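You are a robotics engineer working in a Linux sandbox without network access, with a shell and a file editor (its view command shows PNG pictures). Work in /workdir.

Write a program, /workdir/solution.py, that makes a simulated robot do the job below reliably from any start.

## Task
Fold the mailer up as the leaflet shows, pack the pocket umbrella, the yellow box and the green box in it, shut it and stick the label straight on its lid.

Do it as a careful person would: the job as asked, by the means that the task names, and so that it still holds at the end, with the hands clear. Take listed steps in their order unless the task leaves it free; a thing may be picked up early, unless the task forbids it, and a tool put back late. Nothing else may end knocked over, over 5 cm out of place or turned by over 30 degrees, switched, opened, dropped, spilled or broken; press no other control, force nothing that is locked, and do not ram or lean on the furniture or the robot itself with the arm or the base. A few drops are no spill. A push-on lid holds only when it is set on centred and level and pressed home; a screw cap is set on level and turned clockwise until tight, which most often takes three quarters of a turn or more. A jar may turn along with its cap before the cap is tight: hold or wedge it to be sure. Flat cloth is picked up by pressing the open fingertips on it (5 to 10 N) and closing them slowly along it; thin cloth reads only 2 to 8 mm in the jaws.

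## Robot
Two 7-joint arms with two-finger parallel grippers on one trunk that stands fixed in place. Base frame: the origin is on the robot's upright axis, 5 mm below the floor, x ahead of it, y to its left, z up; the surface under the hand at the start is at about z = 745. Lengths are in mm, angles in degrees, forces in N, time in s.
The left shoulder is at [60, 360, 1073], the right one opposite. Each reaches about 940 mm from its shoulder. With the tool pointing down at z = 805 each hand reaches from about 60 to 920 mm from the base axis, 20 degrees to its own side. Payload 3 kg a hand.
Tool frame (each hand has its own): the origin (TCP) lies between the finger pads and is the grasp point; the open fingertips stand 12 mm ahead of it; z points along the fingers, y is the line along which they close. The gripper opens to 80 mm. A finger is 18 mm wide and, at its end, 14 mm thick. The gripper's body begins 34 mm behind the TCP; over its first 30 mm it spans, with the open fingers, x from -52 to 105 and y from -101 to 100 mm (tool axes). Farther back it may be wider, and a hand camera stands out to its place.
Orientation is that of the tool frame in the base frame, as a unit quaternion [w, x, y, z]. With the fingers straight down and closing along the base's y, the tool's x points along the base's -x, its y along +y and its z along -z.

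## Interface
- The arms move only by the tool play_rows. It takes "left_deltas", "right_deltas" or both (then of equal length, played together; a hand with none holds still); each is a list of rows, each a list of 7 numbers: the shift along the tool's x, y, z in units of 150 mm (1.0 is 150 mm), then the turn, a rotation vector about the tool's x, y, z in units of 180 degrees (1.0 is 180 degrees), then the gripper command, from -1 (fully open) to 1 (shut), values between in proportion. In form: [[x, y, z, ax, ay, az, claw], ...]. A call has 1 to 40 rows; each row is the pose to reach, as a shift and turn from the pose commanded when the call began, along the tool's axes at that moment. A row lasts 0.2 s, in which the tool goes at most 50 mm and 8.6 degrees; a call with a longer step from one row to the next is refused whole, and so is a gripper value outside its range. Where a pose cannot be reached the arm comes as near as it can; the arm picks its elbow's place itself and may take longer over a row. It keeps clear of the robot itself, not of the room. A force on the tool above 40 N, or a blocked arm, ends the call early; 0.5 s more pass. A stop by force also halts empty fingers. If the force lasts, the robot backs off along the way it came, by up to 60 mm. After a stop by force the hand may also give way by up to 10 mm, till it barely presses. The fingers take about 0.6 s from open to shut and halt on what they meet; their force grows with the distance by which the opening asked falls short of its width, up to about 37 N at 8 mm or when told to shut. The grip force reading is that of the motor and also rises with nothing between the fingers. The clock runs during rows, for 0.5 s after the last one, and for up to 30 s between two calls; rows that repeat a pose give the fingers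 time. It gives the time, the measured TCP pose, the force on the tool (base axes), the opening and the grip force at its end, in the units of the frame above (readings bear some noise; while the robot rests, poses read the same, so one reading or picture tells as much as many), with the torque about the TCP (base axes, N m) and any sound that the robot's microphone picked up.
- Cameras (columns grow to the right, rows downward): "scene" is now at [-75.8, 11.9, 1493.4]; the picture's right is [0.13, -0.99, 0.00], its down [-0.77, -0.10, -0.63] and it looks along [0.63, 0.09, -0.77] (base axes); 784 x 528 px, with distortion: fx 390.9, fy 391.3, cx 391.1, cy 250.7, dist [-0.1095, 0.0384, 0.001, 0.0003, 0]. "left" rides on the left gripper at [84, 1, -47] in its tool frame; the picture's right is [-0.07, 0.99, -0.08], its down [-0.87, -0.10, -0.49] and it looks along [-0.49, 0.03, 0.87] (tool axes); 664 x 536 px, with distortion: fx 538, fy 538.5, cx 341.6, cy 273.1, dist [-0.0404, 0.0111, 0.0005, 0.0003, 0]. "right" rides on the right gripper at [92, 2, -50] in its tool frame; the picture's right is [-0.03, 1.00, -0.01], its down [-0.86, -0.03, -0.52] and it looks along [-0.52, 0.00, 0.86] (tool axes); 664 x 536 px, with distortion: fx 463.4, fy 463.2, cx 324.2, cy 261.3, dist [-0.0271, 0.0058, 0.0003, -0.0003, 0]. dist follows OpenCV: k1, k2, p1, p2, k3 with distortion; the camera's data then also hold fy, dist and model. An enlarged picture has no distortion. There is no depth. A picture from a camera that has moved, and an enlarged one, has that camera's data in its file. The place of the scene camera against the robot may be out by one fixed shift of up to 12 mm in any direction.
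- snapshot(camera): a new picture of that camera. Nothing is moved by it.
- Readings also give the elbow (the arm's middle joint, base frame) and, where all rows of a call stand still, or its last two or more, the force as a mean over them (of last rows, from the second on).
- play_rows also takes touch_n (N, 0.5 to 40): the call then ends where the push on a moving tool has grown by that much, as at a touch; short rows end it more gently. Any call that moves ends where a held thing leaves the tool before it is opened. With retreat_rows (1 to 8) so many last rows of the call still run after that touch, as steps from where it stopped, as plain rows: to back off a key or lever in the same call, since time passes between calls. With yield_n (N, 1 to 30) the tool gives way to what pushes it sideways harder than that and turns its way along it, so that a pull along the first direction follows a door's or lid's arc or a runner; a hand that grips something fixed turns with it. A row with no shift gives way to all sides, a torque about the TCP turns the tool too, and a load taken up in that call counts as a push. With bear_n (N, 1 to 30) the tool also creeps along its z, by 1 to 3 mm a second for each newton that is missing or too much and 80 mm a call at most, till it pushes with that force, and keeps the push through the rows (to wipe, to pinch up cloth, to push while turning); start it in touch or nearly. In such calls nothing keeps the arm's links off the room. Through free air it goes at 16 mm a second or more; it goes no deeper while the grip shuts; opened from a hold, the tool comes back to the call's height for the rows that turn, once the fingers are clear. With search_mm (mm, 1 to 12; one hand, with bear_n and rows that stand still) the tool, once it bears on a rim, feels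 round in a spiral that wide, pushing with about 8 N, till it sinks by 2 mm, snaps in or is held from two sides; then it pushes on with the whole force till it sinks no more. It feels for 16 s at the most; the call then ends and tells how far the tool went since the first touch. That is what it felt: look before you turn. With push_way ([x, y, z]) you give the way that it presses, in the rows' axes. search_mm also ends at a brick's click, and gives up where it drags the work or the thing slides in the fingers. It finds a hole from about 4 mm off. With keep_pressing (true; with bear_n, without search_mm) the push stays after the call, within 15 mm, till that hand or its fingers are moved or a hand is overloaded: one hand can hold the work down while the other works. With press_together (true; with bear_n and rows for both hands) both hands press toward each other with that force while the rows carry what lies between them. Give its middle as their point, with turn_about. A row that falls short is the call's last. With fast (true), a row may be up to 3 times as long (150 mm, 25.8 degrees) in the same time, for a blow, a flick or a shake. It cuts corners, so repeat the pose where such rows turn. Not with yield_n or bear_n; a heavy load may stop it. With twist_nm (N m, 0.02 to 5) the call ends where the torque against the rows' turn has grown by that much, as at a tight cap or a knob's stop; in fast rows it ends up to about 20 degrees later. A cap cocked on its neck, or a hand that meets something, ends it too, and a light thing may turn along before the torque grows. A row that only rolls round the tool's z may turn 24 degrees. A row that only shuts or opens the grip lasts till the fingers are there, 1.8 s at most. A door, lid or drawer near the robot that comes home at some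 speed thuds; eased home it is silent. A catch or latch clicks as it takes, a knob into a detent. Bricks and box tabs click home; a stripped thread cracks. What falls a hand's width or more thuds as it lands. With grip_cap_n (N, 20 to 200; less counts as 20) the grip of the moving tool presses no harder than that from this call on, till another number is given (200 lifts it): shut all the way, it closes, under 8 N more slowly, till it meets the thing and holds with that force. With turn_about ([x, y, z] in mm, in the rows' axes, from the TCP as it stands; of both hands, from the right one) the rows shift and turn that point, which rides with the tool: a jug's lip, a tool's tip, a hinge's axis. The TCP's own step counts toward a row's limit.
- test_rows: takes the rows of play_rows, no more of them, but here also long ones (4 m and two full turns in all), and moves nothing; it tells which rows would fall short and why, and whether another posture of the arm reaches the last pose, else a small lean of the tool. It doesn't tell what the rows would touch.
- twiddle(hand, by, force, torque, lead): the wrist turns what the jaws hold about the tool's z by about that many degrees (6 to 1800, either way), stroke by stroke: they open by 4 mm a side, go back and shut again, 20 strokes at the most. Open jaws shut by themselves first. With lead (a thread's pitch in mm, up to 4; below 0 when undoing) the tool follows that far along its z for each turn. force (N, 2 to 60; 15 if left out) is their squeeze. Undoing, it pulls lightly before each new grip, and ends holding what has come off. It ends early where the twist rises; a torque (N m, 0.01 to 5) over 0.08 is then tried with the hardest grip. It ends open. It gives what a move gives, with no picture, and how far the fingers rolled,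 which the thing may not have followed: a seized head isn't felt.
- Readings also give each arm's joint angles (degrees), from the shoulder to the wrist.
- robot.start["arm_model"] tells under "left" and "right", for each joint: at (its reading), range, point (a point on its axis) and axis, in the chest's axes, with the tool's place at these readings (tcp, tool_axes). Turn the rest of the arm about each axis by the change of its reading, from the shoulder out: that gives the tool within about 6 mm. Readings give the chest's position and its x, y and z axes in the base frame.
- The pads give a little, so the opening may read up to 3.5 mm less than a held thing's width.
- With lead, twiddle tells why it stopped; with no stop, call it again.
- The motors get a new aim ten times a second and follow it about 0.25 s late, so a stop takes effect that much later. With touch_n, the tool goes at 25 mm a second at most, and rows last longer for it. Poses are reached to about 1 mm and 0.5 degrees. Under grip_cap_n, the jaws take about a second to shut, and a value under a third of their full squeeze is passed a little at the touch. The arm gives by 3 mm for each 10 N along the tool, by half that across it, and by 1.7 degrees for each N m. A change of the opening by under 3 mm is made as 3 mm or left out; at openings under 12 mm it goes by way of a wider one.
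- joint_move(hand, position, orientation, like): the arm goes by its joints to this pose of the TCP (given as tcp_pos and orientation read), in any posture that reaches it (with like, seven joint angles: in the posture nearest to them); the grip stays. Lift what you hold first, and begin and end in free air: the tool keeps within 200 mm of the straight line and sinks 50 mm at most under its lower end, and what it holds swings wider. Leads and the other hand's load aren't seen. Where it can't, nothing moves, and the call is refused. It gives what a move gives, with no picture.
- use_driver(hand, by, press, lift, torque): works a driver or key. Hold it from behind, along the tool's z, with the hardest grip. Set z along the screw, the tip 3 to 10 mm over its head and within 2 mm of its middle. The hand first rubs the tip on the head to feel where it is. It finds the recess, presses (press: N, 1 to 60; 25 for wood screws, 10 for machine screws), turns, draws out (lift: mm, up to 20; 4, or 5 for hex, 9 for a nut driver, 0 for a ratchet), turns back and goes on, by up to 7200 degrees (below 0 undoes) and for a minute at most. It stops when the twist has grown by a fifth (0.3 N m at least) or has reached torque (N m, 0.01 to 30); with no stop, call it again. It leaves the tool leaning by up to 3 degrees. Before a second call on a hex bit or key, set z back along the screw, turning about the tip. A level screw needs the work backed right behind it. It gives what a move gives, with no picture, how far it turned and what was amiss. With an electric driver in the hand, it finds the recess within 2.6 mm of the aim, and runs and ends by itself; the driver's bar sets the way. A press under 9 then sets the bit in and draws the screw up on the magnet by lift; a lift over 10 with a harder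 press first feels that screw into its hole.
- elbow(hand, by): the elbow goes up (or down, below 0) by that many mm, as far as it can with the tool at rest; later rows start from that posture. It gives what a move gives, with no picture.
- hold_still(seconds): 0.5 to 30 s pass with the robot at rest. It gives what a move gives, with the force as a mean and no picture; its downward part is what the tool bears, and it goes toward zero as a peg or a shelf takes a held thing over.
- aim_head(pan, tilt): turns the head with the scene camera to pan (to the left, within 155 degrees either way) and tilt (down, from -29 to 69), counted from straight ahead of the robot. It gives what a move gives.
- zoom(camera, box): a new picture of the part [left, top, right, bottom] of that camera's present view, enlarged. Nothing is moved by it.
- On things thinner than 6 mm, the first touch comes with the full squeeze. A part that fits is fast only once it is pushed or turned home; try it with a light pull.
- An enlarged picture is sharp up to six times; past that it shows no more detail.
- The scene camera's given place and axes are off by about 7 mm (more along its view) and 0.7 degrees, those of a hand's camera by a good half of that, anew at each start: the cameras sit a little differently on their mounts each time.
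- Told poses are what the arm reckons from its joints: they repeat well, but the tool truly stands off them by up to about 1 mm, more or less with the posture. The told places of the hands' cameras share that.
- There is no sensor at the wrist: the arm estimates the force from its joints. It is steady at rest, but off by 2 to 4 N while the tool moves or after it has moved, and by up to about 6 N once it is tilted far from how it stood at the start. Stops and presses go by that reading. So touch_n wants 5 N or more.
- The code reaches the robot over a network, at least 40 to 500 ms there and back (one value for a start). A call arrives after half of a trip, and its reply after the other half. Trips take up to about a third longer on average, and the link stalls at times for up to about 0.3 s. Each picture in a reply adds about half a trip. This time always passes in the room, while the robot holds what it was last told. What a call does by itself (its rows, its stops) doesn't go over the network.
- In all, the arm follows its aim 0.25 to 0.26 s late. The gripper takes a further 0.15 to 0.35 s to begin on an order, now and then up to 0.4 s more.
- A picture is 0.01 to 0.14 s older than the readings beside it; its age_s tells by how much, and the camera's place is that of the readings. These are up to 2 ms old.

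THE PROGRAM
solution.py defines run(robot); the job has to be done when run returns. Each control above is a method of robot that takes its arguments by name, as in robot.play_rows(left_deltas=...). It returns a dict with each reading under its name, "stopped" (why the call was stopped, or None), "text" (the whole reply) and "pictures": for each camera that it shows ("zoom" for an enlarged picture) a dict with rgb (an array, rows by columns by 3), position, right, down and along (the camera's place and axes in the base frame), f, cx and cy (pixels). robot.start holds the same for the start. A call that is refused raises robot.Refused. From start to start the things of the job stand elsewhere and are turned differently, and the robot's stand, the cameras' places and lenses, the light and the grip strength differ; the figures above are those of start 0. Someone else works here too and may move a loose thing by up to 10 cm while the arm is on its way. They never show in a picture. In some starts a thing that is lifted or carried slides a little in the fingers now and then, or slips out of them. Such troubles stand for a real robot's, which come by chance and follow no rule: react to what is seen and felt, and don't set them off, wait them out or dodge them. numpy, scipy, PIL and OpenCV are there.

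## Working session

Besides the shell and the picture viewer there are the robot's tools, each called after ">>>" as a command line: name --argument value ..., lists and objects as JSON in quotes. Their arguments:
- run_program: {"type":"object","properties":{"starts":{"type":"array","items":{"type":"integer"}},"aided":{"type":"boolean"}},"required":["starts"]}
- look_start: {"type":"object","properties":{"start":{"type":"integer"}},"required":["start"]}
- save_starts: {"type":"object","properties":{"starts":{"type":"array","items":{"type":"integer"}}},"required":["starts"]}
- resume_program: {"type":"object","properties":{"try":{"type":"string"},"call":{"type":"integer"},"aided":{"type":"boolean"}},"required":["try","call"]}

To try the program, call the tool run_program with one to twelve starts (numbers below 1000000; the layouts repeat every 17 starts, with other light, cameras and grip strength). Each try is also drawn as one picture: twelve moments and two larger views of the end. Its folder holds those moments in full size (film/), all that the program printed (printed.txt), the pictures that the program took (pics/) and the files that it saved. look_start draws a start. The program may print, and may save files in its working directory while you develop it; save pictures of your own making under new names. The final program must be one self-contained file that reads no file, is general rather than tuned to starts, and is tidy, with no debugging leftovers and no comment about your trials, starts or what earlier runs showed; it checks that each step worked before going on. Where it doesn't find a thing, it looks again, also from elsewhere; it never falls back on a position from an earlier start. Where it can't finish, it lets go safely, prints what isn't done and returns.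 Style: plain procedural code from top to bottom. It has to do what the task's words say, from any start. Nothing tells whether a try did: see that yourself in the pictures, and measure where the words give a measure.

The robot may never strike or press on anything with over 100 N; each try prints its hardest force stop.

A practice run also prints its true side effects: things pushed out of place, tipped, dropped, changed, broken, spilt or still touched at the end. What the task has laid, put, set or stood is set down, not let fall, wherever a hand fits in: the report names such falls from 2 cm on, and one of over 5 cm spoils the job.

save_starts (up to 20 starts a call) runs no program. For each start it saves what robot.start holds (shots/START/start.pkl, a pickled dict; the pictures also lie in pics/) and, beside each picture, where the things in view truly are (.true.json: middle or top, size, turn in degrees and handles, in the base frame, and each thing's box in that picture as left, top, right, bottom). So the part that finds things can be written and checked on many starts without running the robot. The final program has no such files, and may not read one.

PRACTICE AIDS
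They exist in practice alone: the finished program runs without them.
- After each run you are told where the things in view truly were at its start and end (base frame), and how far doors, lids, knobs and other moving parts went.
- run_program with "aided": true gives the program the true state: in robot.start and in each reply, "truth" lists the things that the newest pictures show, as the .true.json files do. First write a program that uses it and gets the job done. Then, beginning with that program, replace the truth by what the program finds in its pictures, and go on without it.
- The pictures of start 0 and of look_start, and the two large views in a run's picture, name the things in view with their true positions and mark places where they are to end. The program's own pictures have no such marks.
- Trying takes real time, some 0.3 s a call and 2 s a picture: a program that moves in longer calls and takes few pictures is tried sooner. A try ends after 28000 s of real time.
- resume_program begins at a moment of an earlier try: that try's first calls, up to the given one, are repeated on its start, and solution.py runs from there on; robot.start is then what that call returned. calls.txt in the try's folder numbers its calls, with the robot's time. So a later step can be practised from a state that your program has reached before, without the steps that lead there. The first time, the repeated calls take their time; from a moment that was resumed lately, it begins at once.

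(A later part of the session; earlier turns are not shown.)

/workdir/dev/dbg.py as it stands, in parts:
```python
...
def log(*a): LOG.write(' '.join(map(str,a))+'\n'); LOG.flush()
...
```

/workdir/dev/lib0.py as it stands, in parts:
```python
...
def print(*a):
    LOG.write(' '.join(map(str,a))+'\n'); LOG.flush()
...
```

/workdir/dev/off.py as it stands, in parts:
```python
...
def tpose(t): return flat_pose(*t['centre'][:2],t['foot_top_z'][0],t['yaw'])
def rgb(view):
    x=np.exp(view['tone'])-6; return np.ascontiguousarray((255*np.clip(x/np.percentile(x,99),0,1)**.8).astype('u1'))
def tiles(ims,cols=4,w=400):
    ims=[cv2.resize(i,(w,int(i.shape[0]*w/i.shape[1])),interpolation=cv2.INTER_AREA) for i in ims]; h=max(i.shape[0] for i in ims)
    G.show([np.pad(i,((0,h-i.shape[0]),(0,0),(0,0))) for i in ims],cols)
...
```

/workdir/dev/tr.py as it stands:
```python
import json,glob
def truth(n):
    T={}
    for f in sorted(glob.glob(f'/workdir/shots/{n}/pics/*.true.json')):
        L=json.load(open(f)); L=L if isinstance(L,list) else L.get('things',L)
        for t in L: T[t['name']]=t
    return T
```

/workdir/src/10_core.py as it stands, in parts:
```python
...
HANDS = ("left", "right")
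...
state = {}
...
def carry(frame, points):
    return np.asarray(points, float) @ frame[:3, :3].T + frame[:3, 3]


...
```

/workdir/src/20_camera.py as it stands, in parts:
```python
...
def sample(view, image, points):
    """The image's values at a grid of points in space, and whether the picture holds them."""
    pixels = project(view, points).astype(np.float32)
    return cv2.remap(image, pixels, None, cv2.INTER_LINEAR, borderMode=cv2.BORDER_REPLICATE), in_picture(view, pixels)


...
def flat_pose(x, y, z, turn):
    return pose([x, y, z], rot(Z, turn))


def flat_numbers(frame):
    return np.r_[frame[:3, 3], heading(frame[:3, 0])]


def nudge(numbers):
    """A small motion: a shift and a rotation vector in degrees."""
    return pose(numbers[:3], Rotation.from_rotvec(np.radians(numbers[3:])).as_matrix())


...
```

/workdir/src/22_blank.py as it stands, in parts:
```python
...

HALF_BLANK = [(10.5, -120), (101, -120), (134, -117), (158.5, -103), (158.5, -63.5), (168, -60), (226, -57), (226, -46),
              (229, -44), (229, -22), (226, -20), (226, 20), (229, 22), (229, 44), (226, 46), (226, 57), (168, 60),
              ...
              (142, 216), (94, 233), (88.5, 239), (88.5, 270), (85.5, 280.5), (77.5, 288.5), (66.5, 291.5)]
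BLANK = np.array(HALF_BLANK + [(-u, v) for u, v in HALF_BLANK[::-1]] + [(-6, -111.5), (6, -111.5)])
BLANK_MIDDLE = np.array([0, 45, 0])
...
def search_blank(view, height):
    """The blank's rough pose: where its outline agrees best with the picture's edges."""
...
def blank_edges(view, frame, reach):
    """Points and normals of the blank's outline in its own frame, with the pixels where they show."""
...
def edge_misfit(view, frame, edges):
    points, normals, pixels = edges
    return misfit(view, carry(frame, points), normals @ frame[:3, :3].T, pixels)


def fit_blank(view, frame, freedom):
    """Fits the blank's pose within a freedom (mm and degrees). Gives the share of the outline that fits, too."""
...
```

>>> run_program --starts '[0,46,11,64,44,4]' --aided true

```text
start 0: the program ran to its end; ended at 51 s after 32 calls; force stops 0; side effects: none; picture: runs/083_start0/film.png
truly, at the start (base frame, mm): mailer middle [448.0, 7.0, 746.0], turned -98.0 degrees; pocket umbrella middle [624.0, 366.0, 758.0], turned 28.0 degrees; mailer inside top [452.0, 7.0, 748.0], turned -98.0 degrees; yellow box middle [503.0, -313.0, 757.0], turned -140.0 degrees; green box middle [476.0, 403.0, 757.0], turned 157.0 degrees; label middle [656.0, -280.0, 820.0], turned -130.0 degrees; mailer right back ear middle [520.0, -131.0, 746.0], turned to 0.0 degrees (shut 90.0, open 0.0); label feeder middle [685.0, -305.0, 782.0], turned -130.0 degrees; mailer right lid wing middle [612.0, -129.0, 746.0], turned to 0.0 degrees (shut 90.0, open 0.0); mailer right inner wall middle [422.0, -188.0, 746.0], turned to 0.0 degrees (shut 90.0, open 0.0); mailer right wall top middle [426.0, -156.0, 746.0], turned to 0.0 degrees (shut 90.0, open 0.0); mailer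 right outer wall middle [430.0, -124.0, 746.0], turned to 0.0 degrees (shut 90.0, open 0.0); mailer left inner wall middle [474.0, 202.0, 746.0], turned to 0.0 degrees (shut 90.0, open 0.0); mailer left wall top middle [469.0, 171.0, 746.0], turned to 0.0 degrees (shut 90.0, open 0.0); mailer left outer wall middle [465.0, 139.0, 746.0], turned to 0.0 degrees (shut 90.0, open 0.0); mailer back wall middle [538.0, -5.0, 746.0], turned to -0.0 degrees (shut 90.0, open 0.0)
truly, at the end (base frame, mm): mailer middle [448.0, 7.0, 746.0], turned -98.0 degrees; pocket umbrella middle [624.0, 366.0, 758.0], turned 28.0 degrees; mailer inside top [452.0, 7.0, 748.0], turned -98.0 degrees; yellow box middle [503.0, -313.0, 757.0], turned -140.0 degrees; green box middle [476.0, 403.0, 757.0], turned 157.0 degrees; label middle [656.0, -280.0, 820.0], turned -130.0 degrees
truly, parts that move: mailer right back ear turns from 90 (shut) to 0 (open) degrees: 0 at the start, 0 to 0 on the way, 0 at the end; mailer right lid wing turns from 90 (shut) to 0 (open) degrees: 0 at the start, 0 to 0 on the way, 0 at the end; mailer right inner wall turns from 90 (shut) to 0 (open) degrees: 0 at the start, 0 to 0 on the way, 0 at the end; mailer right wall top turns from 90 (shut) to 0 (open) degrees: 0 at the start, 0 to 0 on the way, 0 at the end; mailer right outer wall turns from 90 (shut) to 0 (open) degrees: 0 at the start, 0 to 0 on the way, 0 at the end; mailer left inner wall turns from 90 (shut) to 0 (open) degrees: 0 at the start, 0 to 0 on the way, 0 at the end; mailer left wall top turns from 90 (shut) to 0 (open) degrees: 0 at the start, 0 to 0 on the way, 0 at the end; mailer left outer wall turns from 90 (shut) to 0 (open) degrees: 0 at the start, 0 to 0 on the way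, 0 at the end

start 46: the program ran to its end; ended at 43 s after 32 calls; force stops 0; side effects: none; picture: runs/083_start46/film.png
truly, at the start (base frame, mm): mailer middle [644.0, -81.0, 750.0], turned 69.0 degrees; pocket umbrella middle [554.0, 376.0, 762.0], turned -14.0 degrees; mailer inside top [640.0, -80.0, 752.0], turned 69.0 degrees; yellow box middle [574.0, 222.0, 760.0], turned 81.0 degrees; green box middle [447.0, -356.0, 760.0], turned -126.0 degrees; label middle [537.0, -423.0, 824.0], turned -80.0 degrees; mailer right lid wing middle [514.0, 89.0, 750.0], turned to 0.0 degrees (shut 90.0, open 0.0); mailer right back ear middle [605.0, 69.0, 750.0], turned to 0.0 degrees (shut 90.0, open 0.0); mailer left inner wall middle [575.0, -265.0, 750.0], turned to 0.0 degrees (shut 90.0, open 0.0); mailer left wall top middle [586.0, -235.0, 750.0], turned to 0.0 degrees (shut 90.0, open 0.0); label feeder middle [574.0, -416.0, 786.0], turned -80.0 degrees; mailer left outer wall middle [598.0, -205.0, 750.0], turned to 0.0 degrees (shut 90.0, open 0.0); mailer left back ear middle [516.0, -169.0, 750.0], turned to 0.0 degrees (shut 90.0, open 0.0); mailer right wall top middle [702.0, 73.0, 750.0], turned to 0.0 degrees (shut 90.0, open 0.0); mailer right outer wall middle [690.0, 43.0, 750.0], turned to 0.0 degrees (shut 90.0, open 0.0); mailer right inner wall middle [713.0, 103.0, 750.0], turned to 0.0 degrees (shut 90.0, open 0.0)
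truly, at the end (base frame, mm): mailer middle [644.0, -81.0, 750.0], turned 69.0 degrees; pocket umbrella middle [554.0, 376.0, 762.0], turned -14.0 degrees; mailer inside top [640.0, -80.0, 752.0], turned 69.0 degrees; yellow box middle [574.0, 222.0, 760.0], turned 81.0 degrees; green box middle [447.0, -356.0, 760.0], turned -126.0 degrees; label middle [537.0, -423.0, 824.0], turned -80.0 degrees; label feeder middle [574.0, -416.0, 786.0], turned -80.0 degrees; tin lid middle [442.0, -917.0, 902.0], turned 178.0 degrees
truly, parts that move: mailer right lid wing turns from 90 (shut) to 0 (open) degrees: 0 at the start, 0 to 0 on the way, 0 at the end; mailer right back ear turns from 90 (shut) to 0 (open) degrees: 0 at the start, 0 to 0 on the way, 0 at the end; mailer left inner wall turns from 90 (shut) to 0 (open) degrees: 0 at the start, 0 to 0 on the way, 0 at the end; mailer left wall top turns from 90 (shut) to 0 (open) degrees: 0 at the start, 0 to 0 on the way, 0 at the end; mailer left outer wall turns from 90 (shut) to 0 (open) degrees: 0 at the start, 0 to 0 on the way, 0 at the end; mailer left back ear turns from 90 (shut) to 0 (open) degrees: 0 at the start, 0 to 0 on the way, 0 at the end; mailer right wall top turns from 90 (shut) to 0 (open) degrees: 0 at the start, 0 to 0 on the way, 0 at the end; mailer right outer wall turns from 90 (shut) to 0 (open) degrees: 0 at the start, 0 to 0 on the way, 0 at the end

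start 11: the program ran to its end; ended at 56 s after 32 calls; force stops 0; side effects: none; picture: runs/083_start11/film.png
truly, at the start (base frame, mm): mailer middle [467.0, 166.0, 743.0], turned -2.0 degrees; pocket umbrella middle [528.0, 591.0, 754.0], turned 119.0 degrees; mailer inside top [467.0, 170.0, 744.0], turned -2.0 degrees; green box middle [323.0, -83.0, 753.0], turned -81.0 degrees; label middle [490.0, -182.0, 816.0], turned -85.0 degrees; mailer front wall middle [464.0, 76.0, 743.0], turned to 0.0 degrees (shut 90.0, open 0.0); mailer tuck flap middle [476.0, 431.0, 743.0], turned to -0.0 degrees (shut 90.0, open 0.0); mailer right front ear middle [591.0, 73.0, 743.0], turned to -0.0 degrees (shut 90.0, open 0.0); label feeder middle [527.0, -179.0, 779.0], turned -85.0 degrees; mailer lid middle [473.0, 346.0, 743.0], turned to -0.0 degrees (shut 90.0, open 0.0); mailer left front ear middle [337.0, 81.0, 743.0], turned to -0.0 degrees (shut 90.0, open 0.0); mailer left lid wing middle [360.0, 351.0, 743.0], turned to 0.0 degrees (shut 90.0, open 0.0); mailer right lid wing middle [587.0, 343.0, 743.0], turned to 0.0 degrees (shut 90.0, open 0.0); mailer right outer wall middle [600.0, 162.0, 743.0], turned to 0.0 degrees (shut 90.0, open 0.0); mailer right wall top middle [632.0, 161.0, 743.0], turned to 0.0 degrees (shut 90.0, open 0.0); mailer left outer wall middle [335.0, 171.0, 743.0], turned to 0.0 degrees (shut 90.0, open 0.0)
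truly, at the end (base frame, mm): mailer middle [467.0, 166.0, 743.0], turned -2.0 degrees; pocket umbrella middle [528.0, 591.0, 754.0], turned 119.0 degrees; mailer inside top [467.0, 170.0, 744.0], turned -2.0 degrees; yellow box middle [287.0, 550.0, 753.0], turned -53.0 degrees; green box middle [323.0, -83.0, 753.0], turned -81.0 degrees; label middle [490.0, -182.0, 816.0], turned -85.0 degrees; mailer tuck flap middle [476.0, 431.0, 743.0], turned to -0.0 degrees (shut 90.0, open 0.0); mailer left lid wing middle [360.0, 351.0, 743.0], turned to 0.0 degrees (shut 90.0, open 0.0); mailer lid middle [473.0, 346.0, 743.0], turned to -0.0 degrees (shut 90.0, open 0.0); mailer right lid wing middle [587.0, 343.0, 743.0], turned to 0.0 degrees (shut 90.0, open 0.0); mailer left back ear middle [343.0, 260.0, 743.0], turned to 0.0 degrees (shut 90.0, open 0.0); mailer back wall middle [470.0, 257.0, 743.0], turned to -0.0 degrees (shut 90.0, open 0.0)
truly, parts that move: mailer front wall turns from 90 (shut) to 0 (open) degrees: 0 at the start, 0 to 0 on the way, 0 at the end; mailer tuck flap turns from 90 (shut) to 0 (open) degrees: -0 at the start, -0 to -0 on the way, -0 at the end; mailer right front ear turns from 90 (shut) to 0 (open) degrees: -0 at the start, -0 to -0 on the way, -0 at the end; mailer lid turns from 90 (shut) to 0 (open) degrees: -0 at the start, -0 to -0 on the way, -0 at the end; mailer left front ear turns from 90 (shut) to 0 (open) degrees: -0 at the start, -0 to -0 on the way, -0 at the end; mailer left lid wing turns from 90 (shut) to 0 (open) degrees: 0 at the start, 0 to 0 on the way, 0 at the end; mailer right lid wing turns from 90 (shut) to 0 (open) degrees: 0 at the start, 0 to 0 on the way, 0 at the end; mailer right outer wall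 turns from 90 (shut) to 0 (open) degrees: 0 at the start, 0 to 0 on the way, 0 at the end

start 64: the program ran to its end; ended at 44 s after 32 calls; force stops 0; side effects: none; picture: runs/083_start64/film.png
truly, at the start (base frame, mm): mailer middle [637.0, -44.0, 739.0], turned 141.0 degrees; pocket umbrella middle [770.0, 369.0, 750.0], turned 63.0 degrees; mailer inside top [634.0, -47.0, 741.0], turned 141.0 degrees; yellow box middle [581.0, -418.0, 748.0], turned 56.0 degrees; green box middle [634.0, 238.0, 750.0], turned -59.0 degrees; label middle [756.0, -347.0, 813.0], turned -80.0 degrees; mailer tuck flap middle [471.0, -250.0, 739.0], turned to -0.0 degrees (shut 90.0, open 0.0); mailer left lid wing middle [611.0, -256.0, 739.0], turned to 0.0 degrees (shut 90.0, open 0.0); mailer lid middle [524.0, -184.0, 739.0], turned to -0.0 degrees (shut 90.0, open 0.0); mailer right front ear middle [594.0, 105.0, 739.0], turned to -0.0 degrees (shut 90.0, open 0.0); mailer left back ear middle [680.0, -194.0, 739.0], turned to 0.0 degrees (shut 90.0, open 0.0); mailer back wall middle [580.0, -115.0, 739.0], turned to -0.0 degrees (shut 90.0, open 0.0); mailer right lid wing middle [435.0, -114.0, 739.0], turned to 0.0 degrees (shut 90.0, open 0.0); mailer right inner wall middle [484.0, 79.0, 739.0], turned to 0.0 degrees (shut 90.0, open 0.0); mailer right wall top middle [508.0, 59.0, 739.0], turned to 0.0 degrees (shut 90.0, open 0.0); label feeder middle [793.0, -341.0, 775.0], turned -80.0 degrees
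truly, at the end (base frame, mm): mailer middle [637.0, -44.0, 739.0], turned 141.0 degrees; pocket umbrella middle [770.0, 369.0, 750.0], turned 63.0 degrees; mailer inside top [634.0, -47.0, 741.0], turned 141.0 degrees; yellow box middle [581.0, -418.0, 748.0], turned 56.0 degrees; green box middle [634.0, 238.0, 750.0], turned -59.0 degrees; label middle [756.0, -347.0, 813.0], turned -80.0 degrees
truly, parts that move: mailer tuck flap turns from 90 (shut) to 0 (open) degrees: -0 at the start, -0 to -0 on the way, -0 at the end; mailer left lid wing turns from 90 (shut) to 0 (open) degrees: 0 at the start, 0 to 0 on the way, 0 at the end; mailer lid turns from 90 (shut) to 0 (open) degrees: -0 at the start, -0 to -0 on the way, -0 at the end; mailer right front ear turns from 90 (shut) to 0 (open) degrees: -0 at the start, -0 to -0 on the way, -0 at the end; mailer left back ear turns from 90 (shut) to 0 (open) degrees: 0 at the start, 0 to 0 on the way, 0 at the end; mailer back wall turns from 90 (shut) to 0 (open) degrees: -0 at the start, -0 to -0 on the way, -0 at the end; mailer right lid wing turns from 90 (shut) to 0 (open) degrees: 0 at the start, 0 to 0 on the way, 0 at the end; mailer right inner wall turns from 90 (shut) to 0 (open) degrees: 0 at the start, 0 to 0 on the way, 0 at the end

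start 44: the program ran to its end; ended at 46 s after 32 calls; force stops 0; side effects: none; picture: runs/083_start44/film.png
truly, at the start (base frame, mm): mailer middle [406.0, 46.0, 748.0], turned -75.0 degrees; pocket umbrella middle [410.0, 414.0, 760.0], turned -107.0 degrees; mailer inside top [410.0, 47.0, 750.0], turned -75.0 degrees; yellow box middle [516.0, 348.0, 758.0], turned 144.0 degrees; green box middle [302.0, -269.0, 759.0], turned -22.0 degrees; label middle [381.0, -331.0, 822.0], turned -113.0 degrees; mailer left lid wing middle [550.0, 204.0, 748.0], turned to 0.0 degrees (shut 90.0, open 0.0); mailer left back ear middle [458.0, 193.0, 748.0], turned to 0.0 degrees (shut 90.0, open 0.0); mailer right inner wall middle [458.0, -143.0, 748.0], turned to 0.0 degrees (shut 90.0, open 0.0); mailer right wall top middle [450.0, -113.0, 748.0], turned to 0.0 degrees (shut 90.0, open 0.0); mailer right back ear middle [526.0, -53.0, 748.0], turned to 0.0 degrees (shut 90.0, open 0.0); mailer right outer wall middle [441.0, -81.0, 748.0], turned to 0.0 degrees (shut 90.0, open 0.0); mailer left inner wall middle [354.0, 236.0, 748.0], turned to 0.0 degrees (shut 90.0, open 0.0); label feeder middle [416.0, -346.0, 784.0], turned -113.0 degrees; mailer left wall top middle [362.0, 205.0, 748.0], turned to 0.0 degrees (shut 90.0, open 0.0); mailer right lid wing middle [611.0, -15.0, 748.0], turned to 0.0 degrees (shut 90.0, open 0.0)
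truly, at the end (base frame, mm): mailer middle [406.0, 46.0, 748.0], turned -75.0 degrees; pocket umbrella middle [410.0, 414.0, 760.0], turned -107.0 degrees; mailer inside top [410.0, 47.0, 750.0], turned -75.0 degrees; yellow box middle [516.0, 348.0, 758.0], turned 144.0 degrees; green box middle [302.0, -269.0, 759.0], turned -22.0 degrees; label middle [381.0, -331.0, 822.0], turned -113.0 degrees; label feeder middle [416.0, -346.0, 784.0], turned -113.0 degrees
truly, parts that move: mailer left lid wing turns from 90 (shut) to 0 (open) degrees: 0 at the start, 0 to 0 on the way, 0 at the end; mailer left back ear turns from 90 (shut) to 0 (open) degrees: 0 at the start, 0 to 0 on the way, 0 at the end; mailer right inner wall turns from 90 (shut) to 0 (open) degrees: 0 at the start, 0 to 0 on the way, 0 at the end; mailer right wall top turns from 90 (shut) to 0 (open) degrees: 0 at the start, 0 to 0 on the way, 0 at the end; mailer right back ear turns from 90 (shut) to 0 (open) degrees: 0 at the start, 0 to 0 on the way, 0 at the end; mailer right outer wall turns from 90 (shut) to 0 (open) degrees: 0 at the start, 0 to 0 on the way, 0 at the end; mailer left inner wall turns from 90 (shut) to 0 (open) degrees: 0 at the start, 0 to 0 on the way, 0 at the end; mailer left wall top turns from 90 (shut) to 0 (open) degrees: 0 at the start, 0 to 0 on the way, 0 at the end

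start 4: the program ran to its end; ended at 48 s after 32 calls; force stops 0; side effects: none; picture: runs/083_start4/film.png
truly, at the start (base frame, mm): mailer middle [504.0, 141.0, 744.0], turned -97.0 degrees; pocket umbrella middle [662.0, 352.0, 755.0], turned -125.0 degrees; mailer inside top [508.0, 140.0, 745.0], turned -97.0 degrees; yellow box middle [433.0, -137.0, 753.0], turned 158.0 degrees; green box middle [441.0, 425.0, 754.0], turned -64.0 degrees; label middle [566.0, -255.0, 817.0], turned -107.0 degrees; mailer right inner wall middle [481.0, -55.0, 744.0], turned to 0.0 degrees (shut 90.0, open 0.0); mailer right front ear middle [401.0, 25.0, 744.0], turned to -0.0 degrees (shut 90.0, open 0.0); mailer right wall top middle [485.0, -23.0, 744.0], turned to 0.0 degrees (shut 90.0, open 0.0); mailer right outer wall middle [489.0, 9.0, 744.0], turned to 0.0 degrees (shut 90.0, open 0.0); mailer left front ear middle [431.0, 278.0, 744.0], turned to -0.0 degrees (shut 90.0, open 0.0); mailer right back ear middle [578.0, 4.0, 744.0], turned to 0.0 degrees (shut 90.0, open 0.0); mailer left wall top middle [524.0, 304.0, 744.0], turned to 0.0 degrees (shut 90.0, open 0.0); mailer left inner wall middle [527.0, 336.0, 744.0], turned to 0.0 degrees (shut 90.0, open 0.0); mailer left outer wall middle [520.0, 272.0, 744.0], turned to -0.0 degrees (shut 90.0, open 0.0); mailer front wall middle [415.0, 151.0, 744.0], turned to 0.0 degrees (shut 90.0, open 0.0)
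truly, at the end (base frame, mm): mailer middle [504.0, 141.0, 744.0], turned -97.0 degrees; pocket umbrella middle [662.0, 352.0, 755.0], turned -125.0 degrees; mailer inside top [508.0, 140.0, 745.0], turned -97.0 degrees; yellow box middle [433.0, -137.0, 753.0], turned 158.0 degrees; green box middle [441.0, 425.0, 754.0], turned -64.0 degrees; label middle [566.0, -255.0, 817.0], turned -107.0 degrees; tin lid middle [400.0, -822.0, 902.0], turned 180.0 degrees; grease tin middle [400.0, -822.0, 877.0], turned 180.0 degrees; mailer left inner wall middle [527.0, 336.0, 744.0], turned to 0.0 degrees (shut 90.0, open 0.0); mailer left front ear middle [431.0, 278.0, 744.0], turned to -0.0 degrees (shut 90.0, open 0.0); mailer left wall top middle [524.0, 304.0, 744.0], turned to 0.0 degrees (shut 90.0, open 0.0); mailer left outer wall middle [520.0, 272.0, 744.0], turned to -0.0 degrees (shut 90.0, open 0.0)
truly, parts that move: mailer right inner wall turns from 90 (shut) to 0 (open) degrees: 0 at the start, 0 to 0 on the way, 0 at the end; mailer right front ear turns from 90 (shut) to 0 (open) degrees: -0 at the start, -0 to -0 on the way, -0 at the end; mailer right wall top turns from 90 (shut) to 0 (open) degrees: 0 at the start, 0 to 0 on the way, 0 at the end; mailer right outer wall turns from 90 (shut) to 0 (open) degrees: 0 at the start, 0 to 0 on the way, 0 at the end; mailer left front ear turns from 90 (shut) to 0 (open) degrees: -0 at the start, -0 to -0 on the way, -0 at the end; mailer right back ear turns from 90 (shut) to 0 (open) degrees: 0 at the start, 0 to 0 on the way, 0 at the end; mailer left wall top turns from 90 (shut) to 0 (open) degrees: 0 at the start, 0 to 0 on the way, 0 at the end; mailer left inner wall turns from 90 (shut) to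 0 (open) degrees: 0 at the start, 0 to 0 on the way, 0 at the end
```

```bash
cd /workdir; dev/lg
```

```text
/workdir/runs/083_start0
[   7.2  -36.7  -28.4  144.9  -17.4   69.2 -100. ]
[   6.5  -36.6  -27.6  145.1  -17.3   69.  -100.2]
/workdir/runs/083_start11
[  -5.5  -33.5  -17.5  145.2  -10.2   67.3 -106.3]
[ 21.9 -43.  -40.  144.2 -27.3  73.2 -91. ]
/workdir/runs/083_start4
[ 11.5 -38.  -31.9 144.6 -20.1  70.2 -97.4]
[ 27.5 -46.4 -44.  143.8 -31.2  75.4 -87.5]
/workdir/runs/083_start44
[   0.7  -34.8  -22.9  145.1  -13.6   68.1 -103.6]
[  9.8 -37.4 -30.5 144.9 -19.3  69.6 -98.3]
/workdir/runs/083_start46
[  9.  -36.9 -29.7 144.8 -18.6  69.6 -99. ]
[   4.7  -35.6  -26.2  144.9  -16.    68.7 -101.3]
/workdir/runs/083_start64
[  -0.4  -34.5  -21.8  145.1  -13.3   68.  -103.6]
[   5.4  -36.   -26.8  145.   -16.3   68.9 -101. ]
```

```bash
cd /workdir/dev; cat >> off.py <<'E'
def runs(p): return sorted(glob.glob(f'/workdir/runs/{p}*'))
def kept(d,name):
    v,r,T=pickle.load(open(f'{d}/{name}.view','rb')); v['tone']=np.log(v['tone'].astype('f4')+6); v['T']=T; v['r']=r; return v
E
cat > t16.py <<'E'
exec(open('off.py').read())
us,vs=np.arange(-240,240.1,.25),np.arange(305,-135,-.25); grid=np.stack(np.broadcast_arrays(us,vs[:,None],3.),-1); S=0;N=0; off=[]
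for d in runs('083'):
    for name in [f'cal_{h}{k}' for h in HANDS for k in range(3)]:
        v=kept(d,name); M=tpose(v['T']['mailer']); F,s=fit_blank(v,M,[10,10,10,1,1,2]); off.append(np.r_[(F-M)[:3,3],s*100])
        a,ok=sample(v,np.dstack([v['tone']@np.float32([.7,.3,-1]),v['tone'].mean(2)]),carry(F,grid)); a-=np.median(a[1000:1400,600:1300].reshape(-1,2),0)
        S=S+a*ok[...,None]; N=N+ok
off=np.array(off); print(off.mean(0),off.std(0),off[:,3])
A=(S+S[:,::-1])/np.maximum(N+N[:,::-1],1)[...,None]; np.save('avg.npy',A.astype('f4'))
E
python3 t16.py; cat > t17.py <<'E'
exec(open('off.py').read())
A=np.load('avg.npy'); ims=[]
for c in(0,1):
    im=np.dstack([np.clip(170+A[...,c]*330-c*60,0,255).astype('u1')]*3)
    if c==0: cv2.polylines(im,[np.int32(np.c_[(BLANK[:,0]+240)*4,(305-BLANK[:,1])*4])],True,(255,0,0),1)
    else:
        for u in(91.7,100,103.3,161.3,168):
            for v in range(-100,220,20): cv2.circle(im,(int((u+240)*4),(305-v)*4),1,(255,0,0),-1)
        for v in(-61.6,61.6,119.6,239):
            for u in range(0,80,20): cv2.circle(im,(int((u+240)*4),int((305-v)*4)),2,(255,0,0),-1)
    ims.append(im[:,930:])
tiles(ims,2,760)
E
python3 t17.py
```

```text
[ 0.5  0.1 -1.  64.2] [ 3.8  3.9  3.6 11.6] [50.7 68.3 47.7 66.3 79.1 58.5 70.3 69.9 48.  77.8 62.4 55.9 54.9 77.8 45.8 64.4 79.4 55.2 57.5 74.8 51.  69.3 84.3 43.1 67.  76.5 54.2 73.5 77.8 54.6 81.  73.2 48.  67.  70.9 55.2]
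```

View /workdir/pics/v.png

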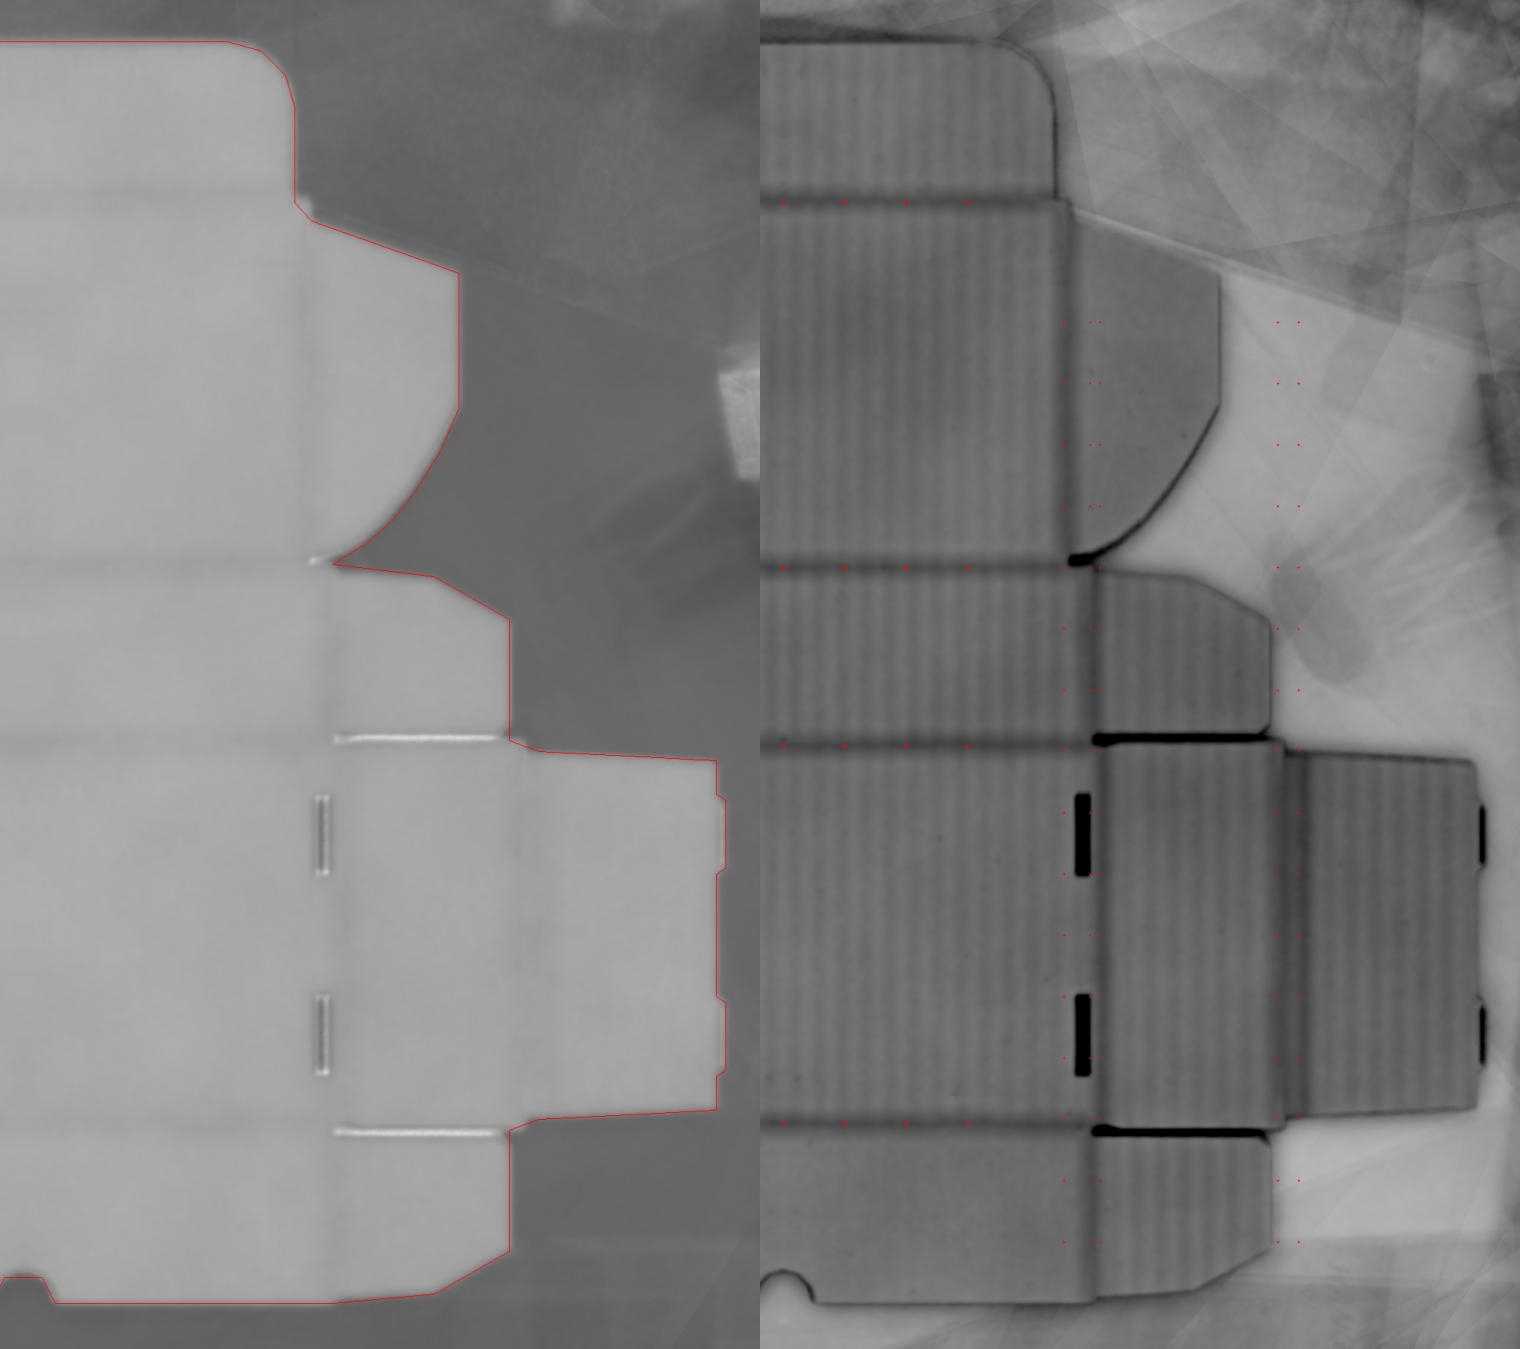

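```bash
cd /workdir; python3 - <<'E'
s=open('src/22_blank.py').read()
a=s.index('HALF_BLANK = '); b=s.index('BLANK = np.array')
s=s[:a]+'''HALF_BLANK = [(10.5, -120), (101, -120), (101, -118), (134, -116), (159, -102), (159, -63.5), (163.5, -63.5), (163.5, -59.5),
              (226, -56.5), (226, -42), (229, -42), (229, -23), (226, -23), (226, 23), (229, 23), (229, 42), (226, 42),
              (226, 56.5), (163.5, 59.5), (163.5, 63.5), (159, 63.5), (159, 102), (134, 116), (101, 118), (101, 123),
              (112, 128.5), (120, 136), (128, 146), (136, 159), (142, 172), (142, 216), (93, 234), (93, 239), (88.5, 239),
              (88.5, 270), (85.5, 281), (77.5, 289), (66.5, 291.5)]
'''+s[b:]
s+='''

def fit_cameras(views, frame, touched=None):
    """Fits the cameras' mounts and the blank's pose to several views of it."""
    edges = [blank_edges(view, fit_blank(view, frame, [15, 15, 15, 1, 1, 3])[0], 3) for view in views]
    doubt = {"scene": [10, 10, 14, 0.7, 0.7, 0.7], "left": [4, 4, 4, 0.4, 0.4, 0.4], "right": [4, 4, 4, 0.4, 0.4, 0.4]}

    def unpack(numbers):
        mounts = {camera: nudge(part * doubt[camera]) for camera, part in zip(doubt, numbers[4:].reshape(3, 6))}
        return flat_pose(*numbers[:2], touched or numbers[2], numbers[3]), mounts

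    def errors(numbers):
        blank, mounts = unpack(numbers)
        return np.concatenate([edge_misfit(dict(view, pose=view["told"] @ mounts[view["camera"]]), blank, found)
                               for view, found in zip(views, edges)] + [numbers[4:] / 4] * 16)

    frame, state["mount"] = unpack(least_squares(errors, np.r_[flat_numbers(frame), np.zeros(18)], loss="cauchy").x)
    return frame
'''
open('src/22_blank.py','w').write(s)
E
cd dev; cat > t18.py <<'E'
exec(open('off.py').read())
for d in runs('083'):
    V=[kept(d,n) for n in ['cal_scene']+[f'cal_{h}{k}' for h in HANDS for k in range(3)]]; M=tpose(V[0]['T']['mailer']); t0=time.time()
    B=fit_blank(V[0],search_blank(kept(d,'scene'),745),[20,20,20,0,0,5])[0]
    out=[flat_numbers(fit_cameras(W,B,z))-flat_numbers(M) for W,z in((V,None),(V[:4],M[2,3]),(V[:1]+V[4:],M[2,3]),(V,M[2,3]))]
    print(d[-8:],*out,round(time.time()-t0)); pickle.dump(state['mount'],open(d+'/mount.pkl','wb'))
E
python3 t18.py; cat > t19.py <<'E'
exec(open('off.py').read())
R=runs('083')
tiles([rgb(kept(d,n)) for d in (R[0],R[1],R[4]) for n in('scene','rest_left','zoom_pocke','zoom_label','zoom_green','near_yello','near_pocke','near_label')],4,400)
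E
python3 t19.py
```

```text
3_start0 [194.8 287.9 535.9 -14.3] [ 1.2 -0.7  0.   0.3] [0.5 0.2 0.  0.6] [ 1.1 -0.3  0.   0.2] 5
_start11 [ 1.8  0.4 -3.4  0.5] [ 0.9 -0.   0.   0.1] [ 1.9  0.2  0.  -0.3] [1.8 0.4 0.  0.5] 4
3_start4 [ 0.8  0.2 -1.5  0.1] [ 1.1 -0.3  0.   0.5] [0.1 0.4 0.  0.6] [0.8 0.2 0.  0.1] 4
_start44 [ 0.5  0.1 -3.4  0.6] [ 0.5 -0.7  0.   0.7] [0.5 0.8 0.  0.5] [0.5 0.1 0.  0.6] 5
_start46 [ 0.4 -0.8  0.3  0.5] [ 0.4 -1.1  0.   0.5] [ 0.4 -0.4  0.   0.5] [ 0.4 -0.8  0.   0.5] 4
_start64 [-0.2 -0.7 -0.3  0.2] [ 0.1 -0.8  0.   0.4] [-0.8  0.1  0.   0.5] [-0.2 -0.7  0.   0.2] 4
```

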